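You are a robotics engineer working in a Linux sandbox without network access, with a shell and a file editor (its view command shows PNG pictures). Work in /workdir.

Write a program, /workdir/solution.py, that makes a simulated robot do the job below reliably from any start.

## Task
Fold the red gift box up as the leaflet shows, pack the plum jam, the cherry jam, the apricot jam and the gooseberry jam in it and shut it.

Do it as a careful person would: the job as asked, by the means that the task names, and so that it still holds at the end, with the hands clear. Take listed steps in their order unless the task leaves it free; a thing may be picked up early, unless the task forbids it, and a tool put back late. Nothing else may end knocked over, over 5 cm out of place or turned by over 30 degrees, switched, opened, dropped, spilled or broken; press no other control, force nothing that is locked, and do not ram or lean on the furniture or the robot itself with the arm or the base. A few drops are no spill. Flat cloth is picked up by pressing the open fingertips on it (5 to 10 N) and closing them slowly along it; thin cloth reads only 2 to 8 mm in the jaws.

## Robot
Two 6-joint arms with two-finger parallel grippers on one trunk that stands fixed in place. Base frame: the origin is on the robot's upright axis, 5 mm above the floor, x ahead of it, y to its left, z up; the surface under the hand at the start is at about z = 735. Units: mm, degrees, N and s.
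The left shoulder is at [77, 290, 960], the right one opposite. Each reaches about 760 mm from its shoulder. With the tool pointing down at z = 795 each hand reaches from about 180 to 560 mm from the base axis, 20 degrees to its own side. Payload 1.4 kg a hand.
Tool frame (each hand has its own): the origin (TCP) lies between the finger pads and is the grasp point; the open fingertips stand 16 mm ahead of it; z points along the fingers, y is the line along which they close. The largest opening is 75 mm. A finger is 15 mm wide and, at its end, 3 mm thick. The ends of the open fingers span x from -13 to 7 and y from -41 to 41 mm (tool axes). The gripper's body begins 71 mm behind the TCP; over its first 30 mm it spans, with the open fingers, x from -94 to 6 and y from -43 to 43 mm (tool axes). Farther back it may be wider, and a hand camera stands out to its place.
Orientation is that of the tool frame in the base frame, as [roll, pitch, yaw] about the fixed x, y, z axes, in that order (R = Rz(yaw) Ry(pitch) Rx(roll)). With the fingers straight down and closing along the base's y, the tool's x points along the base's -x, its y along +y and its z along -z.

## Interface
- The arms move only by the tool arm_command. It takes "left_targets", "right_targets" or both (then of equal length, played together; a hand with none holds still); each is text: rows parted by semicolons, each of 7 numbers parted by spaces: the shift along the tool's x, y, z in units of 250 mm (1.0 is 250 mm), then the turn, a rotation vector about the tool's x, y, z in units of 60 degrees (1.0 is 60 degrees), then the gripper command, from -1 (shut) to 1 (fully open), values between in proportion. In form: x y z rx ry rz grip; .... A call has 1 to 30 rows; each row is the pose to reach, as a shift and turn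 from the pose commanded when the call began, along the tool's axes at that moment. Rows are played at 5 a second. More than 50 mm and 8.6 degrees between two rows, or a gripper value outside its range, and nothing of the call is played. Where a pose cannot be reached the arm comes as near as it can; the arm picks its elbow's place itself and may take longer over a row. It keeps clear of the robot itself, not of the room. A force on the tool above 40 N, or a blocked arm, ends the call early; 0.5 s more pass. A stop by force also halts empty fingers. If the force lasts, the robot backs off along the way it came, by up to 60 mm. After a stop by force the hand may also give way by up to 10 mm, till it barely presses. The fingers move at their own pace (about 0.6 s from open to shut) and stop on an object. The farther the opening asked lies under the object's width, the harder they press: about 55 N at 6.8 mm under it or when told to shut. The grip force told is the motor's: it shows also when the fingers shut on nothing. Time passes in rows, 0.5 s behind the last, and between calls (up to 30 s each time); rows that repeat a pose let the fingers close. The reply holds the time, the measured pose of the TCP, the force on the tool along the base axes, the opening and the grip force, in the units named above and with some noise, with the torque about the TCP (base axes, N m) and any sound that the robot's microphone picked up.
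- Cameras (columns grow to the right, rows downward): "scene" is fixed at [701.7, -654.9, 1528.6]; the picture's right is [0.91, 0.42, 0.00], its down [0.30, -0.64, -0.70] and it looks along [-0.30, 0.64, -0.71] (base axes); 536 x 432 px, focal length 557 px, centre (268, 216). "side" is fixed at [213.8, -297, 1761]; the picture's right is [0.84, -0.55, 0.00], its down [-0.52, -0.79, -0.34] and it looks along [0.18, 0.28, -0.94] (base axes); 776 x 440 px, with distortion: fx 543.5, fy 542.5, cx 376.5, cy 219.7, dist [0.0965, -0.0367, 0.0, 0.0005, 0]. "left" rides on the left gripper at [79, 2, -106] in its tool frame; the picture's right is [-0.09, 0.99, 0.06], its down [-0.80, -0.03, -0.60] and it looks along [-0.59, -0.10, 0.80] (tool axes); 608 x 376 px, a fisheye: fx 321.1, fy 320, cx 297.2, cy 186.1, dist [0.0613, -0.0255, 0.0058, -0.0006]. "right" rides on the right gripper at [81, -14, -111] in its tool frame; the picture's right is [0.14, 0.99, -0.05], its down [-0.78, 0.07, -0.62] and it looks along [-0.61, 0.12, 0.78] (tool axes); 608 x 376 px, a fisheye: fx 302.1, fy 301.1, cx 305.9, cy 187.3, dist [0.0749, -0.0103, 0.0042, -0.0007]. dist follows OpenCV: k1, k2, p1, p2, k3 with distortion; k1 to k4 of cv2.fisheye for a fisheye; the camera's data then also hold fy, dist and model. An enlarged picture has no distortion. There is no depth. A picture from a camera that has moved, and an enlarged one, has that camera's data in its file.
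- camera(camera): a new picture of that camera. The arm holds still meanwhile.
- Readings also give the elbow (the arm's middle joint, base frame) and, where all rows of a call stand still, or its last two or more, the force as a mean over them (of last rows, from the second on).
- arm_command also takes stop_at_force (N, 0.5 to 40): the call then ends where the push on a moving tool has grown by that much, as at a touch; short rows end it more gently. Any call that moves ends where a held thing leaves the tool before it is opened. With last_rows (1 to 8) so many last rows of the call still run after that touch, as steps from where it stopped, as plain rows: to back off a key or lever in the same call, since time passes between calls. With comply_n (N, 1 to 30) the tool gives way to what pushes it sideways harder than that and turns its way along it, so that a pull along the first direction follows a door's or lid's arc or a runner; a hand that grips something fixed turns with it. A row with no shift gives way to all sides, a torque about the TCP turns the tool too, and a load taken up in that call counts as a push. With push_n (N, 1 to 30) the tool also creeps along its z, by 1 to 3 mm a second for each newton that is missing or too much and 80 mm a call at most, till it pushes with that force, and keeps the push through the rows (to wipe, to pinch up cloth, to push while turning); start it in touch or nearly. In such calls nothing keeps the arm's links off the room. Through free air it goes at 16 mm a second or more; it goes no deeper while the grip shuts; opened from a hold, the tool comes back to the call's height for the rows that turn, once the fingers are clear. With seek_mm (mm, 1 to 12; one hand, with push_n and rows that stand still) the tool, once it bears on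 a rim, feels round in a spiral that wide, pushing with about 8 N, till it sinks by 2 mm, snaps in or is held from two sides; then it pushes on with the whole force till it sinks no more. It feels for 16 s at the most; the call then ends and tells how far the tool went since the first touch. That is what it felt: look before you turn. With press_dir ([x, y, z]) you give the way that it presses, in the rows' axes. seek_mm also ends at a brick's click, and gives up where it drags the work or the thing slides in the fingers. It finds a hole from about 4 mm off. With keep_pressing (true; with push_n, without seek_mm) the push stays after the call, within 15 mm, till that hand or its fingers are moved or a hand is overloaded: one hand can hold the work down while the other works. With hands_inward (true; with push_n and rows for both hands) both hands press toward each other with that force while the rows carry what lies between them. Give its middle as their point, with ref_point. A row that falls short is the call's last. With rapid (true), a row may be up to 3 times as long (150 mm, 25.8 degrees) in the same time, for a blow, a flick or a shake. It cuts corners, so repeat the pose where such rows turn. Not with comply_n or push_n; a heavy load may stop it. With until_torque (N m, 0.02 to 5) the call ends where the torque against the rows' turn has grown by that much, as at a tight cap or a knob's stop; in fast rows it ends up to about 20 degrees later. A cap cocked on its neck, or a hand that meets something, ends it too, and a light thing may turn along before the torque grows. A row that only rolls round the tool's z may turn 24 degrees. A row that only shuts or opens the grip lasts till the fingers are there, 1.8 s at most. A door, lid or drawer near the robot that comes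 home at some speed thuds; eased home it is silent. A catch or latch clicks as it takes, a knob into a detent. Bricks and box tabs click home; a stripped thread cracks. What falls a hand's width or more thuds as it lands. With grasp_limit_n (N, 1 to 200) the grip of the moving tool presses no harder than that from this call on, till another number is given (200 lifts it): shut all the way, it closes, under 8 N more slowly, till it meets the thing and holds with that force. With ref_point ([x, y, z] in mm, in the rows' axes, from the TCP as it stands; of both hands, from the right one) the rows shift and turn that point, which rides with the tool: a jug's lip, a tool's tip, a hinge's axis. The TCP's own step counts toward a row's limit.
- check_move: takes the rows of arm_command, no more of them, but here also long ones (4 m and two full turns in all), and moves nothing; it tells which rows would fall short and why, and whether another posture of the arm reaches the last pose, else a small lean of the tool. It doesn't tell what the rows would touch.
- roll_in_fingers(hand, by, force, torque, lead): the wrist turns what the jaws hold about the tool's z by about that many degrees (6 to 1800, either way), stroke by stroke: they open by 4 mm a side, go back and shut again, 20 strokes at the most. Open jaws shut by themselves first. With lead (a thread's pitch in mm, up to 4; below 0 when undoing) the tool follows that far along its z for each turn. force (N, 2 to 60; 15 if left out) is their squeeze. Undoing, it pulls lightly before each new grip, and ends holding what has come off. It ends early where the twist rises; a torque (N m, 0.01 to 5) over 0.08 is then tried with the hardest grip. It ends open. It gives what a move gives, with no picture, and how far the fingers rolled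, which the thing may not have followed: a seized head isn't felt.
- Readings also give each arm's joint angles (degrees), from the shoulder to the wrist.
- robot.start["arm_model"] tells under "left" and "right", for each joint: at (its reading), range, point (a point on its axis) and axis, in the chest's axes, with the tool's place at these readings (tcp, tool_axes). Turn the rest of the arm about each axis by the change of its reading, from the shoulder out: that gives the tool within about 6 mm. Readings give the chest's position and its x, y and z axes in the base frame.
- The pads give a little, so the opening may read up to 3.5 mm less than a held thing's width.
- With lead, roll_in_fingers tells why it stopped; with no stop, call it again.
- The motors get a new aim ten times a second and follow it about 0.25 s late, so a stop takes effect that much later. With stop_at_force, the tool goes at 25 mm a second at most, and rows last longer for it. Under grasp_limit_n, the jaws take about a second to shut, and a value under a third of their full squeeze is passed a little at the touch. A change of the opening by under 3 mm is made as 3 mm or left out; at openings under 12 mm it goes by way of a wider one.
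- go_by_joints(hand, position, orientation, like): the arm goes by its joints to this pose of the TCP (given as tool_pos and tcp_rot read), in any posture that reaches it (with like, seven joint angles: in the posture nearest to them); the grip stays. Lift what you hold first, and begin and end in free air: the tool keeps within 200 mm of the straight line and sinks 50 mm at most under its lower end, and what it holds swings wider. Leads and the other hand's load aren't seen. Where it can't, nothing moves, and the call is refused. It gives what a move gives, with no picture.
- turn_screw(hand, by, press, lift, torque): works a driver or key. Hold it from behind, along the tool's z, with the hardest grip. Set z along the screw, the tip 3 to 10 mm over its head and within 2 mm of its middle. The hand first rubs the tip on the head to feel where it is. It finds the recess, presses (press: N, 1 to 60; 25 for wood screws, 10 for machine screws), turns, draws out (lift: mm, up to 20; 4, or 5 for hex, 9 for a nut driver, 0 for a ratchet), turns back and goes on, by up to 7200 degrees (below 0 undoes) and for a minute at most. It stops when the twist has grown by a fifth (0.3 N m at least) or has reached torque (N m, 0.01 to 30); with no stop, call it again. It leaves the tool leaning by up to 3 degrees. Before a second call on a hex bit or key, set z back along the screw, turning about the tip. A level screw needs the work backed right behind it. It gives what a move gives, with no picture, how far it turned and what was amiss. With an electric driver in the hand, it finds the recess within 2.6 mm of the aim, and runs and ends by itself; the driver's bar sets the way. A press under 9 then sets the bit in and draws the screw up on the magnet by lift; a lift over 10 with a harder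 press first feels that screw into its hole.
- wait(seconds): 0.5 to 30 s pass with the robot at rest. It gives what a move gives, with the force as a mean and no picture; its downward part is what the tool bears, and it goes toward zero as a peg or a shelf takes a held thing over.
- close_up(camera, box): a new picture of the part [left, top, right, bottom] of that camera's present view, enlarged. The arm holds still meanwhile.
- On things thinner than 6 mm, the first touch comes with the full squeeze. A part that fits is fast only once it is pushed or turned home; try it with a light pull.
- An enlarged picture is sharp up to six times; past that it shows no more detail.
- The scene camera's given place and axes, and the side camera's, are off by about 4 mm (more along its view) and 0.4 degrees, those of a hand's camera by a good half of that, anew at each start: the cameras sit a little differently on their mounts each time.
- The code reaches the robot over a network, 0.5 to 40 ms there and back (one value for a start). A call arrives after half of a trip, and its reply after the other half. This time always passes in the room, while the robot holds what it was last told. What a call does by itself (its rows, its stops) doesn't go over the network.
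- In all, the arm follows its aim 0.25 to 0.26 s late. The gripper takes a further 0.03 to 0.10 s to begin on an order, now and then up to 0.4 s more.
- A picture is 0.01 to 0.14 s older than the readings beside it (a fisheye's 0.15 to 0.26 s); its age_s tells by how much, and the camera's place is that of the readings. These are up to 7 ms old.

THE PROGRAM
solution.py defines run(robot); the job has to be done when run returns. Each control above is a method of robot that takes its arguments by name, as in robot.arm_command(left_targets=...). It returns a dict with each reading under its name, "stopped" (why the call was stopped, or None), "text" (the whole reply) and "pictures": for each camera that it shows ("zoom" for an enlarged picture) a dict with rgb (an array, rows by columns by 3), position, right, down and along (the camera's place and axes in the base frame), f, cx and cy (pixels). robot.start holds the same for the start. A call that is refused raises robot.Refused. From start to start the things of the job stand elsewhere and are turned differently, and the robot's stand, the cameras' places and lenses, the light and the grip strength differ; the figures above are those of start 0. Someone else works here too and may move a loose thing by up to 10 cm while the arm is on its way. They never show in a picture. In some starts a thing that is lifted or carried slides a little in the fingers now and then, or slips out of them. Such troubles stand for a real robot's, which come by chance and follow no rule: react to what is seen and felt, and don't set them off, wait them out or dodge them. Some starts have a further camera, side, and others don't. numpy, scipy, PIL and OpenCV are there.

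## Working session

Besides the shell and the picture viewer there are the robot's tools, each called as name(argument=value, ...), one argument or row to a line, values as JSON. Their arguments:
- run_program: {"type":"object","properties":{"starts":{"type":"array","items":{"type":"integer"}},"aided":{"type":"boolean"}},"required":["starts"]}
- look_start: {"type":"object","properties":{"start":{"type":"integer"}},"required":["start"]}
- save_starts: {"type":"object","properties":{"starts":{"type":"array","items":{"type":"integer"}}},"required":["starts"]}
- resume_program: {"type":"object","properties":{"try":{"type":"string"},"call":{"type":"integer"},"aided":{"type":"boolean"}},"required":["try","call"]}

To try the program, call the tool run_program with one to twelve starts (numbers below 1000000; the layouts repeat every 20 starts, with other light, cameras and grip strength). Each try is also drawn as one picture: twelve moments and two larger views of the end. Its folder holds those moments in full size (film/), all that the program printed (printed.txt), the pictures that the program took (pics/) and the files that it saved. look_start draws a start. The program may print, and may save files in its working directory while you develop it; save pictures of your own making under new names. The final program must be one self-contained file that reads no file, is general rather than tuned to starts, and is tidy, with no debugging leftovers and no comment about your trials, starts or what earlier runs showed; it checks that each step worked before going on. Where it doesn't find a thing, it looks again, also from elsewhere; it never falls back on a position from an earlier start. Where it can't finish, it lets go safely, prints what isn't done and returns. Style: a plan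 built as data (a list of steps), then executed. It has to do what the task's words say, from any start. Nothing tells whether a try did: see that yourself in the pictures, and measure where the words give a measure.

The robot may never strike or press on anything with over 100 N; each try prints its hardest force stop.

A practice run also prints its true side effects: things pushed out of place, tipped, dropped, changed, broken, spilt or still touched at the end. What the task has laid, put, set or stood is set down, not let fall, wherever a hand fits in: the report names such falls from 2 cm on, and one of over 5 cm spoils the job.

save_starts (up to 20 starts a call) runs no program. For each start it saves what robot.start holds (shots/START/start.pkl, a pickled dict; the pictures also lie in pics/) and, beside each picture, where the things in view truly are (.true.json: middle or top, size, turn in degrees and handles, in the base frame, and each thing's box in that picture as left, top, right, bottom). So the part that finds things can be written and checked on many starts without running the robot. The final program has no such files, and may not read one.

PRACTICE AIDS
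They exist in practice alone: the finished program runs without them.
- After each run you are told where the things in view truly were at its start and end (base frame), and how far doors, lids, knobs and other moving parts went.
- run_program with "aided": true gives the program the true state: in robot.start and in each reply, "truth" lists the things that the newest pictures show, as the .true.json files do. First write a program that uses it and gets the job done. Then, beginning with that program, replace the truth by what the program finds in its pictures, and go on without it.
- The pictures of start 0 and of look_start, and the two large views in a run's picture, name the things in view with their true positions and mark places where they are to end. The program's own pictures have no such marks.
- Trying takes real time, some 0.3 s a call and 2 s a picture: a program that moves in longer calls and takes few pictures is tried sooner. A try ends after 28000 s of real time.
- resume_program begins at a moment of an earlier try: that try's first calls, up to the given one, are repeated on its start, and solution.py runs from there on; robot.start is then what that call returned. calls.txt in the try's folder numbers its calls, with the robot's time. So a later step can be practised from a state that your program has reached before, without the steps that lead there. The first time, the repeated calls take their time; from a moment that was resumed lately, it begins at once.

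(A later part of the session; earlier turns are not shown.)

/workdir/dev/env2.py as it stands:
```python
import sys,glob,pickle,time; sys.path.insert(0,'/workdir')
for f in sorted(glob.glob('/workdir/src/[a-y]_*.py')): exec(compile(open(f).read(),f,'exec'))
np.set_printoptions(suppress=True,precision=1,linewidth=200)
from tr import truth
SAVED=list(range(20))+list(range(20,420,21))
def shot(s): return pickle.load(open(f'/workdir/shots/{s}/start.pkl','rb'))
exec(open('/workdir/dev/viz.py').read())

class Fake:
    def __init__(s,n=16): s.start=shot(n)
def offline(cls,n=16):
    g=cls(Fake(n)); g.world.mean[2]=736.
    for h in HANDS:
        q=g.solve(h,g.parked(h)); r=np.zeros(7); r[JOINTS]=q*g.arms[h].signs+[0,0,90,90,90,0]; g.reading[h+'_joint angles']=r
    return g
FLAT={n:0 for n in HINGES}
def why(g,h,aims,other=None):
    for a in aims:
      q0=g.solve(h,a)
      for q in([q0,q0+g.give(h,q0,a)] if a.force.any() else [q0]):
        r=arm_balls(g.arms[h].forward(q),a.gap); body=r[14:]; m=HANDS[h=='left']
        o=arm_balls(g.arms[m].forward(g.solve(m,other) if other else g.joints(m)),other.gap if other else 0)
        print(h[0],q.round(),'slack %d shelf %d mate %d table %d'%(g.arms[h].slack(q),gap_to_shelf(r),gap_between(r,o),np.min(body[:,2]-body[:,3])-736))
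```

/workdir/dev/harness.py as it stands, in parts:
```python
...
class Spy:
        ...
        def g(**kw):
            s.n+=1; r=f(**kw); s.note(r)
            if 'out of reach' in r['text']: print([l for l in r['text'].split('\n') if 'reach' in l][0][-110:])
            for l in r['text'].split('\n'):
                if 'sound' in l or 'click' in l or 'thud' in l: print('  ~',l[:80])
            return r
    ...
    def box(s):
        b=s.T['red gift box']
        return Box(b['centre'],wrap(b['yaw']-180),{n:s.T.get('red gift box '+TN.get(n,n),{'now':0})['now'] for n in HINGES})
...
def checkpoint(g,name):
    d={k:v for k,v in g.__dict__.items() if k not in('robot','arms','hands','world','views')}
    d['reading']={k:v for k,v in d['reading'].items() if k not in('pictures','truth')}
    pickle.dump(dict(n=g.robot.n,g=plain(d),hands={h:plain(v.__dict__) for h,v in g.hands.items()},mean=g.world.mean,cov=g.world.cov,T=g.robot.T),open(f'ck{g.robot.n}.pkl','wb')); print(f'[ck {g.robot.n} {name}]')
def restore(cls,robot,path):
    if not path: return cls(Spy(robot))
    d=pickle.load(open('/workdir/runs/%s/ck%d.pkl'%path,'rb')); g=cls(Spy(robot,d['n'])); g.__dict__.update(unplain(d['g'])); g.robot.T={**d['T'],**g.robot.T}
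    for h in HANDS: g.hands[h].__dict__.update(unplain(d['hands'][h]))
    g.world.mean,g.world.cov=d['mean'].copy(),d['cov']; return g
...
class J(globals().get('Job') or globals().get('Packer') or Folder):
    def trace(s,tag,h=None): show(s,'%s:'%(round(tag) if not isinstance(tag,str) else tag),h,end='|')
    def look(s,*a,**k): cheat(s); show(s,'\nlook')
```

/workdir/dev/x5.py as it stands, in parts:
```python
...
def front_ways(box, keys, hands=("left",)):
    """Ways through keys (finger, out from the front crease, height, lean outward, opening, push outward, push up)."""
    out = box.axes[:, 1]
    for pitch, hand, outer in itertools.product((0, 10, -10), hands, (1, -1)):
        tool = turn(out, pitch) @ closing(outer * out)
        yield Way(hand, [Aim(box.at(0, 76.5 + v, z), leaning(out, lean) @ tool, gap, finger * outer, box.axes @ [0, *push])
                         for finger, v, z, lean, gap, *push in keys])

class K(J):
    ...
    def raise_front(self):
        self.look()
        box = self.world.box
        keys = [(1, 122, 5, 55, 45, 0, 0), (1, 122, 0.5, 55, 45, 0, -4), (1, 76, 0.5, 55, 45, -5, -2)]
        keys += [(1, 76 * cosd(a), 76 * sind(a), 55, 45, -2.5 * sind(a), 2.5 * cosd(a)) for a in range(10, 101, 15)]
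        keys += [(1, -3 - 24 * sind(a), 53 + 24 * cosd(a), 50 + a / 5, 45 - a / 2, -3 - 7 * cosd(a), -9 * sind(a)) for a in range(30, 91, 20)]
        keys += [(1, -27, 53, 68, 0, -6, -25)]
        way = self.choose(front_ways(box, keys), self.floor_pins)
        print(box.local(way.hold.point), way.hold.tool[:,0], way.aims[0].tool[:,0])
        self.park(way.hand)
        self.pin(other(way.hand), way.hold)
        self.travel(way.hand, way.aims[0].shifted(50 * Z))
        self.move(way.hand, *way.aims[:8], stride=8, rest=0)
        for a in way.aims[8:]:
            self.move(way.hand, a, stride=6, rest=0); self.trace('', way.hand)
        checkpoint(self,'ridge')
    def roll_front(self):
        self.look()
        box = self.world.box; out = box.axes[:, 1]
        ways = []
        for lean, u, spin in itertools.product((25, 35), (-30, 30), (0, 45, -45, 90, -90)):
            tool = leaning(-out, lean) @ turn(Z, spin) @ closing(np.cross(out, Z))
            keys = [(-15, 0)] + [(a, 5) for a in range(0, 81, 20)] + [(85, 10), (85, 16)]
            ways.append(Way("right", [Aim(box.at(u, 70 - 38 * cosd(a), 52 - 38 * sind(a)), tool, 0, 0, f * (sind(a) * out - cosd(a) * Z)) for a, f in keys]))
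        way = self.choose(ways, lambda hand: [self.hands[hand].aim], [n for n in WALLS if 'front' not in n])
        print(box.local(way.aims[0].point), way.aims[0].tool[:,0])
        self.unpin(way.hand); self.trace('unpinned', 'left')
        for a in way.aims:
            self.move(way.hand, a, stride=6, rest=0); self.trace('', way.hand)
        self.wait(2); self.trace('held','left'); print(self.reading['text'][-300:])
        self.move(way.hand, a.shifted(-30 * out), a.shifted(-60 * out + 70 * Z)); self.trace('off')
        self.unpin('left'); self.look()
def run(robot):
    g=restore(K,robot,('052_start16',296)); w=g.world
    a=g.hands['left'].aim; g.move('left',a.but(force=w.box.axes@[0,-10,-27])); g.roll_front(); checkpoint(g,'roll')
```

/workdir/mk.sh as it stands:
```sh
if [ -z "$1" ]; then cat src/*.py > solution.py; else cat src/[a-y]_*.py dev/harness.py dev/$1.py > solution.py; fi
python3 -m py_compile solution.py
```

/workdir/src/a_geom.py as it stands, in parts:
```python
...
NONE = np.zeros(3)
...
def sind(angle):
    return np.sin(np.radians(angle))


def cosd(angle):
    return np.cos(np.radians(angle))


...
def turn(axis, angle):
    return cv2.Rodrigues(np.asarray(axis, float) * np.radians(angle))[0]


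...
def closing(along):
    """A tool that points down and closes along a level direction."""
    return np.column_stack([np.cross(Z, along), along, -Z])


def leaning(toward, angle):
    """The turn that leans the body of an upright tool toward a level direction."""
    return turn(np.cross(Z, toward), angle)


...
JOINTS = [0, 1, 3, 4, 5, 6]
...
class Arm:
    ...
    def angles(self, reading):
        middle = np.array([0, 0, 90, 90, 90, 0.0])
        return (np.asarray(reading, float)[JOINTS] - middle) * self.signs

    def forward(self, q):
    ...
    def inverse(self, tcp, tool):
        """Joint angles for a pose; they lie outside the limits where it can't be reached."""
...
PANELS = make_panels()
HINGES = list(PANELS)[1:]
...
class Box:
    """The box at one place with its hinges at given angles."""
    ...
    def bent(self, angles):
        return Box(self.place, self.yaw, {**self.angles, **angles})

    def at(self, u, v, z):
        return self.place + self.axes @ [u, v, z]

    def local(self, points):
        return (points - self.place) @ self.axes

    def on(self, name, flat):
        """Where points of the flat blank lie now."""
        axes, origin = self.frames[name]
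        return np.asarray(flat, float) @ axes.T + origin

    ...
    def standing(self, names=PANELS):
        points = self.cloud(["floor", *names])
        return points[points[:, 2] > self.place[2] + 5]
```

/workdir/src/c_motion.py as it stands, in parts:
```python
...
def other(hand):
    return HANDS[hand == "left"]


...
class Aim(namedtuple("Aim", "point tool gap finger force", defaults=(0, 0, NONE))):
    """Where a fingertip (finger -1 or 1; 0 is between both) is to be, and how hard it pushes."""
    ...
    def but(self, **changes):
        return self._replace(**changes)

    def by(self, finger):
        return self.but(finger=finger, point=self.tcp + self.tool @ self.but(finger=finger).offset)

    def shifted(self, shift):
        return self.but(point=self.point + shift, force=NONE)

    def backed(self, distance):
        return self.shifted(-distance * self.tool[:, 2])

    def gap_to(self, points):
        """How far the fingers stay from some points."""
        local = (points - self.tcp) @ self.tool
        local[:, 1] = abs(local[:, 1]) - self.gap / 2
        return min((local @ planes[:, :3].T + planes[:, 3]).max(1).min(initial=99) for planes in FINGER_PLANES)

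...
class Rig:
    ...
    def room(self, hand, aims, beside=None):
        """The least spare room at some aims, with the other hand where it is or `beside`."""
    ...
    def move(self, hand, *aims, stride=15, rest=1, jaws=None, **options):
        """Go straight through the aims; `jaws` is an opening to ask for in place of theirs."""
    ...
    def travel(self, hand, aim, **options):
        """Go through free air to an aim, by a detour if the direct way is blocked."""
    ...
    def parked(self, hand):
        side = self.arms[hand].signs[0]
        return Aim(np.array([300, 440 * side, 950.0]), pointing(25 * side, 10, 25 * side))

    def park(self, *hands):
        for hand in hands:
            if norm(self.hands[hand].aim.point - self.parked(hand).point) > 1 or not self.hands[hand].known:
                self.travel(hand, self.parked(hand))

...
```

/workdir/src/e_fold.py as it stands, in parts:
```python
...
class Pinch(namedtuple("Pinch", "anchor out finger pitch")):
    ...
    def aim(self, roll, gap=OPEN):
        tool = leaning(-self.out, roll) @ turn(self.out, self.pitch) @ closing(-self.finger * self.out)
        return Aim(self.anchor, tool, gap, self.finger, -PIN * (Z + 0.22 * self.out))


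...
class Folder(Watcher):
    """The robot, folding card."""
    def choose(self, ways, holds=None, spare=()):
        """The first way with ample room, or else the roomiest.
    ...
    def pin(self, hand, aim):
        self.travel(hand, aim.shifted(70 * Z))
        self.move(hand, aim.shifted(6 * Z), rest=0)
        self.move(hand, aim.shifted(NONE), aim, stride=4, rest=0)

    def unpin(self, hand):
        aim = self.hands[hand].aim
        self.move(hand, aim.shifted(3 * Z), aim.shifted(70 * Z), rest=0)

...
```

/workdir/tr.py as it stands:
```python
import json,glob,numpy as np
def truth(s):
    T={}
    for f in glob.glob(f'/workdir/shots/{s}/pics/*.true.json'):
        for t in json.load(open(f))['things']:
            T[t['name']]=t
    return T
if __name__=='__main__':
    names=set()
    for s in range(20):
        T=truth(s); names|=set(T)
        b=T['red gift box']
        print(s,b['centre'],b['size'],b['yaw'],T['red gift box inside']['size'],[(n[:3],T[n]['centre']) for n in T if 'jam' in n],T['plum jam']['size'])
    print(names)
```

resume_program(
  try="052_start16",
  call=296,
  aided=true,
)

```text
start 16: the program crashed; ended at 502 s after 1 calls; force stops 0; side effects: jam box is still touched; jam box inner is still touched; jam box roll is still touched; picture: runs/053_start16/film.png
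truly, at the start (base frame, mm): red gift box middle [386.0, -31.0, 736.0], turned 179.0 degrees; plum jam middle [597.0, -182.0, 763.0], turned 37.0 degrees; red gift box inside top [386.0, -33.0, 738.0], turned 179.0 degrees; cherry jam middle [645.0, -10.0, 763.0], turned -122.0 degrees; apricot jam middle [617.0, -100.0, 763.0], turned 0.0 degrees; gooseberry jam middle [566.0, -290.0, 763.0], turned -155.0 degrees; red gift box right front ear middle [272.0, 74.0, 736.0], turned to -0.0 degrees (shut 90.0, open 0.0); red gift box lid middle [381.0, -230.0, 736.0], turned to 0.0 degrees (shut 90.0, open 0.0); red gift box right side middle [269.0, -28.0, 736.0], turned to 0.0 degrees (shut 90.0, open 0.0); red gift box back wall middle [384.0, -133.0, 736.0], turned to -0.0 degrees (shut 90.0, open 0.0); red gift box left lid wing middle [488.0, -236.0, 736.0], turned to 0.0 degrees (shut 90.0, open 0.0); red gift box lid flap middle [379.0, -323.0, 736.0], turned to 0.0 degrees (shut 90.0, open 0.0); red gift box right lid wing middle [275.0, -231.0, 736.0], turned to 0.0 degrees (shut 90.0, open 0.0); red gift box front wall middle [389.0, 71.0, 736.0], turned to -0.0 degrees (shut 90.0, open 0.0); red gift box wall top middle [390.0, 100.0, 736.0], turned to -0.0 degrees (shut 90.0, open 0.0); red gift box left back ear middle [501.0, -136.0, 736.0], turned to 0.0 degrees (shut 90.0, open 0.0)
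truly, at the end (base frame, mm): red gift box middle [352.0, -23.0, 736.0], turned 179.0 degrees; plum jam middle [597.0, -182.0, 763.0], turned 37.0 degrees; red gift box inside top [352.0, -25.0, 738.0], turned 179.0 degrees; cherry jam middle [645.0, -10.0, 763.0], turned -122.0 degrees; apricot jam middle [617.0, -100.0, 763.0], turned 0.0 degrees; gooseberry jam middle [566.0, -290.0, 763.0], turned -155.0 degrees; red gift box inner wall middle [353.0, 26.0, 783.0], turned to 19.1 degrees (shut 90.0, open 0.0); red gift box wall top middle [353.0, 54.0, 788.0], turned to 86.3 degrees (shut 90.0, open 0.0); red gift box front wall middle [353.0, 55.0, 762.0], turned to 85.8 degrees (shut 90.0, open 0.0); red gift box right front ear middle [290.0, 52.0, 763.0], turned to 89.3 degrees (shut 90.0, open 0.0); red gift box right side middle [259.0, -21.0, 762.0], turned to 88.5 degrees (shut 90.0, open 0.0); red gift box right back ear middle [286.0, -99.0, 763.0], turned to 82.2 degrees (shut 90.0, open 0.0); red gift box left side middle [444.0, -25.0, 762.0], turned to 88.5 degrees (shut 90.0, open 0.0); red gift box back wall middle [349.0, -125.0, 736.0], turned to 0.0 degrees (shut 90.0, open 0.0); red gift box left back ear middle [414.0, -104.0, 763.0], turned to 78.2 degrees (shut 90.0, open 0.0); red gift box lid middle [347.0, -222.0, 736.0], turned to -0.0 degrees (shut 90.0, open 0.0)
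truly, parts that move: red gift box right front ear turns from 90 (shut) to 0 (open) degrees: -0 at the start, -0 to 102.9 on the way, 89.3 at the end; red gift box lid turns from 90 (shut) to 0 (open) degrees: 0 at the start, 0 to 0 on the way, -0 at the end; red gift box right side turns from 90 (shut) to 0 (open) degrees: 0 at the start, 0 to 88.5 on the way, 88.5 at the end; red gift box back wall turns from 90 (shut) to 0 (open) degrees: -0 at the start, -0 to -0 on the way, 0 at the end; red gift box left lid wing turns from 90 (shut) to 0 (open) degrees: 0 at the start, 0 to 0.1 on the way, 0.1 at the end; red gift box lid flap turns from 90 (shut) to 0 (open) degrees: 0 at the start, 0 to 0 on the way, 0 at the end; red gift box right lid wing turns from 90 (shut) to 0 (open) degrees: 0 at the start, 0 to 0.1 on the way, 0.1 at the end; red gift box front wall turns from 90 (shut) to 0 (open) degrees: -0 at the start, -0 to 91.7 on the way, 85.8 at the end

look box=352,-23,-1 front=86 top=86 inner=19 LS=88 LFE=89 LBE=78 RS=88 RFE=89 RBE=82
Traceback (most recent call last):
  File "solution.py", line 1205, in run
    a=g.hands['left'].aim; g.move('left',a.but(force=w.box.axes@[0,-10,-27])); g.roll_front(); checkpoint(g,'roll')
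                                                                               ~~~~~~~~~~~~^^
  File "solution.py", line 1195, in roll_front
    way = self.choose(ways, lambda hand: [self.hands[hand].aim], [n for n in WALLS if 'front' not in n])
  File "solution.py", line 1017, in choose
    raise NoRoom("the arms have no room for it")
<run_path>.NoRoom: the arms have no room for it
```

```bash
cd /workdir && cat >> dev/env2.py <<'EOF'

class DryRobot:
    """Plays calls on the kinematic model only."""
    class Refused(Exception): pass
    def __init__(s,n=16): s.start=shot(n); s.g=None
    def arm_command(s,**k):
        h='left' if 'left_targets' in k else 'right'; r=np.array(k[h+'_targets'].split(';')[-1].split(),float); a=s.g.arms[h]; f=a.forward(s.g.hands[h].told)
        q=a.inverse(f.tcp+f.tool@r[:3]*250,f.tool@turn(r[3:6],60)); j=np.zeros(7); j[JOINTS]=q*a.signs+[0,0,90,90,90,0]
        return {'stopped':None,'text':'',h+'_joint angles':j,h+'_finger_gap':(r[6]+1)*37.5}
    def wait(s,**k): return {'stopped':None,'text':''}
    go_by_joints=wait
def dry(x,n=16):
    G=globals(); exec(open('/workdir/dev/harness.py').read(),G); exec(compile(open(f'/workdir/dev/{x}.py').read(),x,'exec'),G)
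    rs=G['restore']; r=DryRobot(n)
    def restore2(*a): r.g=G['g']=rs(*a); return r.g
    G['restore']=restore2; G['checkpoint']=lambda *a:None
    G['run'](r)
EOF
cat > dev/an26.py <<'EOF'
exec(open('/workdir/dev/env2.py').read())
old=Folder.choose
def ch(s,ways,holds=None,spare=()):
    ways=list(ways)
    for w in ways[:10]: print(round(min(a.gap_to(s.world.box.standing(spare)) for a in w.aims)), round(s.room(w.hand,w.aims,s.parked('left'))), [round(s.room(w.hand,[a],s.hands['left'].aim)) for a in w.aims])
    why(s,'right',ways[0].aims[:2],s.hands['left'].aim)
    return old(s,ways,holds,spare)
Folder.choose=ch
dry('x5')
EOF
python3 dev/an26.py 2>&1 | tail -30
```

```text
look box=352,-23,-1 front=86 top=84 inner=22 LS=88 LFE=89 LBE=78 RS=88 RFE=89 RBE=82
5 -30 [-30, -30, -31, -33, -35, -38, -39, -39]
25 29 [25, 22, 18, 11, 1, -7, -13, -15]
-3 -125 [-125, -125, -124, -123, -121, -118, -119, -121]
26 29 [25, 21, 14, 4, -6, -17, -24, -29]
6 -24 [-24, -24, -24, -23, -21, -20, -21, -24]
5 -18 [-18, -18, -18, -20, -23, -26, -27, -31]
-3 29 [12, 10, 6, 4, -3, -14, -27, -27]
25 -117 [-117, -118, -118, -119, -122, -125, -126, -126]
6 29 [11, 9, 6, 3, -9, -20, -25, -28]
26 -39 [-39, -39, -39, -38, -36, -34, -37, -38]
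r [ -37.   23.   38.  -80.   21. -131.] slack -13 shelf 45 mate 35 table 88
r [ -37.   25.   38.  -82.   21. -131.] slack -12 shelf 45 mate 31 table 79
r [ -37.   26.   39.  -79.   19. -131.] slack -12 shelf 45 mate 48 table 67
Traceback (most recent call last):
  File "/workdir/dev/an26.py", line 9, in <module>
    dry('x5')
    ~~~^^^^^^
  File "<string>", line 40, in dry
  File "x5", line 48, in run
  File "x5", line 38, in roll_front
  File "/workdir/dev/an26.py", line 7, in ch
    return old(s,ways,holds,spare)
  File "/workdir/src/e_fold.py", line 91, in choose
    raise NoRoom("the arms have no room for it")
NoRoom: the arms have no room for it
```

```bash
cd /workdir && python3 - <<'EOF'
s=open('dev/x5.py').read()
s=s.replace("itertools.product((25, 35), (-30, 30), (0, 45, -45, 90, -90))","itertools.product((45, 55), (-30, -50, 30), (90, 60, -90))")
s=s.replace("""('052_start16',296)); w=g.world
    a=g.hands['left'].aim; g.move('left',a.but(force=w.box.axes@[0,-10,-27])); g.roll""","""('046_start16',283)); w=g.world
    g.raise_front(); g.roll""")
s=s.replace("-3 - 7 * cosd(a), -9 * sind(a))","-11, -9 * sind(a))").replace("(1, -27, 53, 68, 0, -6, -25)","(1, -28, 53, 68, 0, -12, -24)")
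open('dev/x5.py','w').write(s)
EOF
python3 -c "
exec(open('/workdir/dev/env2.py').read()); dry('x5')" 2>&1 | tail -5 | cut -c1-400; sh mk.sh x5
```

```text
look 
[-50.   33.3  61.8] [-1.  0.  0.]
unpinned:  l(-22,70,-35 g0)|:  r(-54,38,59 g0)|:  r(-62,19,28 g0)|:  r(-58,29,19 g0)|:  r(-48,47,17 g0)|:  r(-45,65,17 g0)|:  r(-42,85,22 g0)|:  r(-38,106,38 g0)|:  r(-35,125,57 g0)|held:  l(-22,70,-35 g0)|
off: |
look 
```

resume_program(
  try="046_start16",
  call=283,
  aided=true,
)

```text
start 16: the program ran to its end; ended at 523 s after 25 calls; force stops 0; side effects: none; picture: runs/054_start16/film.png
truly, at the start (base frame, mm): red gift box middle [386.0, -31.0, 736.0], turned 179.0 degrees; plum jam middle [597.0, -182.0, 763.0], turned 37.0 degrees; red gift box inside top [386.0, -33.0, 738.0], turned 179.0 degrees; cherry jam middle [645.0, -10.0, 763.0], turned -122.0 degrees; apricot jam middle [617.0, -100.0, 763.0], turned 0.0 degrees; gooseberry jam middle [566.0, -290.0, 763.0], turned -155.0 degrees; red gift box right front ear middle [272.0, 74.0, 736.0], turned to -0.0 degrees (shut 90.0, open 0.0); red gift box lid middle [381.0, -230.0, 736.0], turned to 0.0 degrees (shut 90.0, open 0.0); red gift box right side middle [269.0, -28.0, 736.0], turned to 0.0 degrees (shut 90.0, open 0.0); red gift box back wall middle [384.0, -133.0, 736.0], turned to -0.0 degrees (shut 90.0, open 0.0); red gift box left lid wing middle [488.0, -236.0, 736.0], turned to 0.0 degrees (shut 90.0, open 0.0); red gift box lid flap middle [379.0, -323.0, 736.0], turned to 0.0 degrees (shut 90.0, open 0.0); red gift box right lid wing middle [275.0, -231.0, 736.0], turned to 0.0 degrees (shut 90.0, open 0.0); red gift box front wall middle [389.0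, 71.0, 736.0], turned to -0.0 degrees (shut 90.0, open 0.0); red gift box wall top middle [390.0, 100.0, 736.0], turned to -0.0 degrees (shut 90.0, open 0.0); red gift box left back ear middle [501.0, -136.0, 736.0], turned to 0.0 degrees (shut 90.0, open 0.0)
truly, at the end (base frame, mm): red gift box middle [338.0, -8.0, 736.0], turned 166.0 degrees; plum jam middle [597.0, -182.0, 763.0], turned 37.0 degrees; red gift box inside top [338.0, -10.0, 738.0], turned 166.0 degrees; cherry jam middle [645.0, -10.0, 763.0], turned -122.0 degrees; apricot jam middle [617.0, -100.0, 763.0], turned 0.0 degrees; gooseberry jam middle [566.0, -290.0, 763.0], turned -155.0 degrees; red gift box inner wall middle [359.0, 75.0, 799.0], turned to 33.6 degrees (shut 90.0, open 0.0); red gift box right back ear middle [258.0, -68.0, 763.0], turned to 82.1 degrees (shut 90.0, open 0.0); red gift box right side middle [249.0, 14.0, 762.0], turned to 88.0 degrees (shut 90.0, open 0.0); red gift box wall top middle [364.0, 96.0, 780.0], turned to 56.3 degrees (shut 90.0, open 0.0); red gift box front wall middle [361.0, 81.0, 757.0], turned to 51.7 degrees (shut 90.0, open 0.0); red gift box left front ear middle [419.0, 50.0, 763.0], turned to 85.0 degrees (shut 90.0, open 0.0); red gift box back wall middle [314.0, -108.0, 736.0], turned to -0.0 degrees (shut 90.0, open 0.0); red gift box right front ear middle [295.0, 80.0, 763.0], turned to 85.7 degrees (shut 90.0, open 0.0); red gift box left back ear middle [382.0, -101.0, 763.0], turned to 78.1 degrees (shut 90.0, open 0.0); red gift box left side middle [429.0, -31.0, 762.0], turned to 87.1 degrees (shut 90.0, open 0.0)
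truly, parts that move: red gift box right front ear turns from 90 (shut) to 0 (open) degrees: -0 at the start, -0 to 104.8 on the way, 85.7 at the end; red gift box lid turns from 90 (shut) to 0 (open) degrees: 0 at the start, 0 to 0 on the way, 0 at the end; red gift box right side turns from 90 (shut) to 0 (open) degrees: 0 at the start, 0 to 90.3 on the way, 88 at the end; red gift box back wall turns from 90 (shut) to 0 (open) degrees: -0 at the start, -0 to -0 on the way, -0 at the end; red gift box left lid wing turns from 90 (shut) to 0 (open) degrees: 0 at the start, 0 to 0.1 on the way, 0.1 at the end; red gift box lid flap turns from 90 (shut) to 0 (open) degrees: 0 at the start, 0 to 0 on the way, 0 at the end; red gift box right lid wing turns from 90 (shut) to 0 (open) degrees: 0 at the start, 0 to 0.1 on the way, 0.1 at the end; red gift box front wall turns from 90 (shut) to 0 (open) degrees: -0 at the start, -0 to 91.9 on the way, 51.7 at the end

look box=352,-23,-1 inner=11 LS=86 LFE=82 LBE=78 RS=88 RFE=80 RBE=82
[0.  0.  2.5] [-0.3  0.9  0.3] [-1.  0. -0.]
: front=81 top=5 inner=18 LS=83 LFE=88 RS=83 RFE=88 l(-1,83,78 g45)|: front=91 top=9 inner=21 LFE=91 RFE=91 l(-1,67,77 g45)|: front=92 top=14 inner=28 LFE=102 RFE=102 l(-1,57,79 g30)|: top=27 inner=31 LFE=106 RFE=105 l(-1,48,74 g20)|: front=90 top=48 inner=32 LFE=95 RFE=95 l(-1,43,63 g10)|: front=91 top=59 inner=37 LS=84 LFE=97 RS=84 RFE=97 l(-1,41,51 g0)|: top=60 inner=40 LS=85 RS=85 l(-2,41,48 g0)|[ck 296 ridge]

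look 
[-50.   33.3  61.8] [-1.  0.  0.]
unpinned: top=63 inner=36 l(-2,40,47 g0)|: top=67 inner=32 LS=86 RS=86 r(-48,36,62 g0)|: top=68 inner=34 r(-55,29,45 g0)|: top=91 inner=26 LS=90 LFE=94 RS=90 RFE=94 r(-56,33,30 g0)|: front=90 top=96 inner=35 LFE=92 RFE=92 r(-56,40,20 g0)|: top=97 inner=51 LFE=91 RFE=90 r(-55,50,13 g0)|: box=351,-23,-2 inner=61 LFE=90 r(-53,57,11 g0)|: box=348,-19,-5 r(-47,60,16 g0)|: box=339,-7,-14 top=96 inner=62 r(-57,65,34 g0)|held: top=97 l(9,34,43 g0)|right_ft_torque: [-0.25, -0.01, -0.07]
right_finger_gap: 0.0
right_finger_force: 46.0
right_joint angles: [39.4, 38.2, 0.0, 124.7, -23.1, 50.6, 50.3]
right_elbow: [201.8, -184.2, 1167.0]
chest position: [-0.4, -0.2, 960.2]
chest axes: [[1.0, 0.0, 0.0004], [0.0, 1.0, 0.0001], [-0.0004, -0.0001, 1.0]]
off: front=91 top=92 inner=34|
look box=338,-8,-14 front=52 top=56 LS=87 LFE=85 RS=88 RFE=86
[ck 308 roll]
```

```bash
cd /workdir && cp dev/x5.py dev/old_ridge.py && python3 - <<'EOF'
s=open('dev/x5.py').read()
s=s[:s.index("    def roll_front")]+'''    def roll_front(self):
        self.look()
        box = self.world.box
        keys = []
        for share, off in ((0, 14), (0.5, 1.5)):
            shape = box.bent({"front": box.angles["front"] + share * (92 - box.angles["front"])})
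            _, v, z = box.local(shape.on("inner", [0, 164, -off]))
            keys.append((-1, v - 76.5, z, 35, 55, -4 * share, 0))
        keys += [(1, 1, 28, 35, 47, -4, -3), (1, 0, 17, 25, 38, -4, -7), (1, 0, 14, 12, 23, -4, -5), (1, 0, 14, 0, 10, -3, -2)]
        way = self.choose(front_ways(box, keys), self.floor_pins)
        if not self.hands["right"].aim.force.any():
            self.park(way.hand); self.pin("right", way.hold)
        self.travel(way.hand, way.aims[0].backed(40))
        for a in way.aims:
            self.move(way.hand, a, stride=5, rest=0); self.trace('f%d'%self.reading[way.hand+'_finger_force'], way.hand)
        self.move(way.hand, a, jaws=0, rest=2); self.trace('f%d'%self.reading[way.hand+'_finger_force'], way.hand)
        self.wait(3); self.trace('held'); checkpoint(self, 'squeezed')
        free = a.by(0).but(gap=30).shifted(NONE)
        self.move(way.hand, free, free.shifted(70 * Z)); self.look()
        self.park(way.hand); self.unpin(other(way.hand))
def run(robot):
    g=restore(K,robot,('054_start16',308)); w=g.world
    g.roll_front(); checkpoint(g,'roll')
'''
open('dev/x5.py','w').write(s)
EOF
sh mk.sh x5
```

```text
(no output)
```

resume_program(
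  try="054_start16",
  call=308,
  aided=true,
)

```text
start 16: the program ran to its end; ended at 562 s after 19 calls; force stops 0; side effects: none; picture: runs/055_start16/film.png
truly, at the start (base frame, mm): red gift box middle [386.0, -31.0, 736.0], turned 179.0 degrees; plum jam middle [597.0, -182.0, 763.0], turned 37.0 degrees; red gift box inside top [386.0, -33.0, 738.0], turned 179.0 degrees; cherry jam middle [645.0, -10.0, 763.0], turned -122.0 degrees; apricot jam middle [617.0, -100.0, 763.0], turned 0.0 degrees; gooseberry jam middle [566.0, -290.0, 763.0], turned -155.0 degrees; red gift box right front ear middle [272.0, 74.0, 736.0], turned to -0.0 degrees (shut 90.0, open 0.0); red gift box lid middle [381.0, -230.0, 736.0], turned to 0.0 degrees (shut 90.0, open 0.0); red gift box right side middle [269.0, -28.0, 736.0], turned to 0.0 degrees (shut 90.0, open 0.0); red gift box back wall middle [384.0, -133.0, 736.0], turned to -0.0 degrees (shut 90.0, open 0.0); red gift box left lid wing middle [488.0, -236.0, 736.0], turned to 0.0 degrees (shut 90.0, open 0.0); red gift box lid flap middle [379.0, -323.0, 736.0], turned to 0.0 degrees (shut 90.0, open 0.0); red gift box right lid wing middle [275.0, -231.0, 736.0], turned to 0.0 degrees (shut 90.0, open 0.0); red gift box front wall middle [389.0, 71.0, 736.0], turned to -0.0 degrees (shut 90.0, open 0.0); red gift box wall top middle [390.0, 100.0, 736.0], turned to -0.0 degrees (shut 90.0, open 0.0); red gift box left back ear middle [501.0, -136.0, 736.0], turned to 0.0 degrees (shut 90.0, open 0.0)
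truly, at the end (base frame, mm): red gift box middle [339.0, -10.0, 736.0], turned 166.0 degrees; plum jam middle [597.0, -182.0, 763.0], turned 37.0 degrees; red gift box inside top [339.0, -11.0, 738.0], turned 166.0 degrees; cherry jam middle [645.0, -10.0, 763.0], turned -122.0 degrees; apricot jam middle [617.0, -100.0, 763.0], turned 0.0 degrees; gooseberry jam middle [566.0, -290.0, 763.0], turned -155.0 degrees; red gift box left back ear middle [383.0, -102.0, 763.0], turned to 77.5 degrees (shut 90.0, open 0.0); red gift box right back ear middle [258.0, -69.0, 763.0], turned to 82.1 degrees (shut 90.0, open 0.0); red gift box back wall middle [314.0, -109.0, 736.0], turned to 0.0 degrees (shut 90.0, open 0.0); red gift box left side middle [429.0, -32.0, 762.0], turned to 87.1 degrees (shut 90.0, open 0.0); red gift box right side middle [249.0, 13.0, 762.0], turned to 87.9 degrees (shut 90.0, open 0.0); red gift box inner wall middle [360.0, 73.0, 796.0], turned to 38.8 degrees (shut 90.0, open 0.0); red gift box left front ear middle [419.0, 48.0, 763.0], turned to 85.0 degrees (shut 90.0, open 0.0); red gift box right front ear middle [296.0, 79.0, 763.0], turned to 85.7 degrees (shut 90.0, open 0.0); red gift box front wall middle [362.0, 80.0, 757.0], turned to 51.7 degrees (shut 90.0, open 0.0); red gift box wall top middle [365.0, 94.0, 780.0], turned to 56.9 degrees (shut 90.0, open 0.0)
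truly, parts that move: red gift box right front ear turns from 90 (shut) to 0 (open) degrees: -0 at the start, -0 to 104.8 on the way, 85.7 at the end; red gift box lid turns from 90 (shut) to 0 (open) degrees: 0 at the start, 0 to 0 on the way, 0 at the end; red gift box right side turns from 90 (shut) to 0 (open) degrees: 0 at the start, 0 to 90.3 on the way, 87.9 at the end; red gift box back wall turns from 90 (shut) to 0 (open) degrees: -0 at the start, -0 to -0 on the way, 0 at the end; red gift box left lid wing turns from 90 (shut) to 0 (open) degrees: 0 at the start, 0 to 0.1 on the way, 0.1 at the end; red gift box lid flap turns from 90 (shut) to 0 (open) degrees: 0 at the start, 0 to 0 on the way, 0 at the end; red gift box right lid wing turns from 90 (shut) to 0 (open) degrees: 0 at the start, 0 to 0.1 on the way, 0.1 at the end; red gift box front wall turns from 90 (shut) to 0 (open) degrees: -0 at the start, -0 to 91.9 on the way, 51.7 at the end

look box=338,-8,-14 front=52 top=56 inner=34 LS=87 LFE=85 LBE=78 RS=88 RFE=86 RBE=82
f0: box=339,-8,-14 front=51 LS=88 l(-1,94,76 g54)|f0: front=64 top=61 LS=87 LFE=87 RS=87 RFE=87 l(-2,58,68 g54)|f1: box=339,-9,-14 front=88 top=62 inner=36 LFE=90 RFE=90 l(-4,80,26 g46)|f1: front=90 top=83 inner=46 LS=89 LFE=92 RS=89 RFE=93 l(-4,79,18 g37)|f3: front=89 top=97 inner=60 LS=90 LFE=90 RS=90 RFE=90 l(-3,80,16 g22)|f54: top=95 inner=65 l(-4,79,19 g19)|f53: top=94 inner=66 l(-3,79,19 g19)|held: top=91 inner=70|[ck 324 squeezed]

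look box=339,-10,-14 front=52 top=57 inner=39 LS=87 LFE=85 RS=88 RFE=86
[ck 327 roll]
```

```bash
cd /workdir && cat > dev/an25.py <<'EOF'
exec(open('/workdir/dev/env2.py').read())
g=offline(Folder)
ang={**FLAT,**{n:88 for n in HINGES if 'side' in n or 'ear' in n},'front':90,'top':60,'inner':120}
for pose in [(352,-23,0),(380,40,0),(380,-80,0),(360,0,-20),(360,0,15),(330,0,0),(400,0,0)]:
  box=Box([*pose[:2],736],pose[2],ang); out=box.axes[:,1]; res=[]
  card=box.standing([n for n in PANELS if 'side' in n or 'back ear' in n])
  for cu,outer,pitch in itertools.product((25,),(1,),(0,)):
    c=Aim(box.at(cu,73,22),turn(out,pitch)@closing(outer*out),9)
    rc=g.room('left',[c,c.but(tool=leaning(out,35)@c.tool,gap=47)],g.parked('right'))
    for u,yaw,spin,lean in itertools.product((-15,-30),(0,20,-20),(90,-90),(62,70)):
        back=turn(Z,yaw)@-out
        p=Aim(box.at(u,70,52)-22*back,leaning(back,lean)@turn(Z,spin)@closing(np.cross(Z,back)),0,0,-25*Z)
        res.append((round(g.room('right',[p,p.shifted(25*Z)],c)),round(p.gap_to(card)),u,yaw,spin,lean))
  print(pose,round(rc),sorted(res)[::-1][:5])
EOF
python3 dev/an25.py
```

```text
(352, -23, 0) 29 [(5, -1, -15, 0, -90, 70), (-4, 8, -15, 0, -90, 62), (-5, 8, -30, 0, -90, 62), (-8, 22, -30, -20, 90, 70), (-8, -1, -30, 0, -90, 70)]
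(380, 40, 0) 29 [(8, -1, -15, 0, -90, 70), (5, -1, -30, 0, -90, 70), (-2, 8, -15, 0, -90, 62), (-5, 8, -30, 0, -90, 62), (-8, 22, -30, -20, 90, 70)]
(380, -80, 0) 29 [(-9, 22, -30, -20, 90, 70), (-10, -1, -30, 0, -90, 70), (-12, 8, -15, -20, -90, 62), (-13, -1, -15, 0, -90, 70), (-15, 31, -15, -20, 90, 62)]
(360, 0, -20) 29 [(-2, 8, -15, 0, -90, 62), (-8, 22, -30, -20, 90, 70), (-9, -1, -15, 0, -90, 70), (-11, 8, -30, 0, -90, 62), (-13, -1, -30, 20, -90, 70)]
(360, 0, 15) 29 [(-12, 8, -15, -20, -90, 62), (-14, 22, -30, -20, 90, 70), (-14, -1, -15, -20, -90, 70), (-15, 31, -15, -20, 90, 62), (-15, 26, -15, -20, 90, 70)]
(330, 0, 0) 29 [(-3, 8, -15, 0, -90, 62), (-13, -1, -15, 0, -90, 70), (-14, 8, -30, 0, -90, 62), (-15, 26, -15, -20, 90, 70), (-16, 31, -15, -20, 90, 62)]
(400, 0, 0) 29 [(5, -1, -15, 0, -90, 70), (5, -1, -30, 0, -90, 70), (-4, -1, -15, -20, -90, 70), (-5, 8, -30, 0, -90, 62), (-7, 8, -15, 0, -90, 62)]
```

```bash
cd /workdir && ls && ls src dev && cat mk.sh && wc -l src/*.py dev/harness.py
```

```text
__pycache__
dev
m.png
m1.png
m2.png
mk.sh
mm.py
mont.py
pics
runs
shots
solution.py
src
start0
tr.py
dev:
an0.py
an1.py
an10.py
an11.py
an12.py
an13.py
an14.py
an15.py
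an16.py
an17.py
an18.py
an19.py
an2.py
an20.py
an21.py
an22.py
an23.py
an24.py
an25.py
an26.py
an3.py
an4.py
an5.py
an6.py
an7.py
an8.py
an9.py
cm.pkl
e1.py
e2.py
e3.py
e4.py
e5.py
e6.py
env.py
env2.py
harness.py
lib0.py
lib1.py
old_clamp.py
old_pinch.py
old_ridge.py
old_twohand.py
poses.pkl
vis0.py
viz.py
x1.py
x2.py
x3.py
x4.py
x5.py

src:
a_geom.py
b_vision.py
c_motion.py
d_watch.py
e_fold.py
if [ -z "$1" ]; then cat src/*.py > solution.py; else cat src/[a-y]_*.py dev/harness.py dev/$1.py > solution.py; fi
python3 -m py_compile solution.py
  347 src/a_geom.py
  259 src/b_vision.py
  280 src/c_motion.py
   40 src/d_watch.py
  172 src/e_fold.py
   59 dev/harness.py
 1157 total
```

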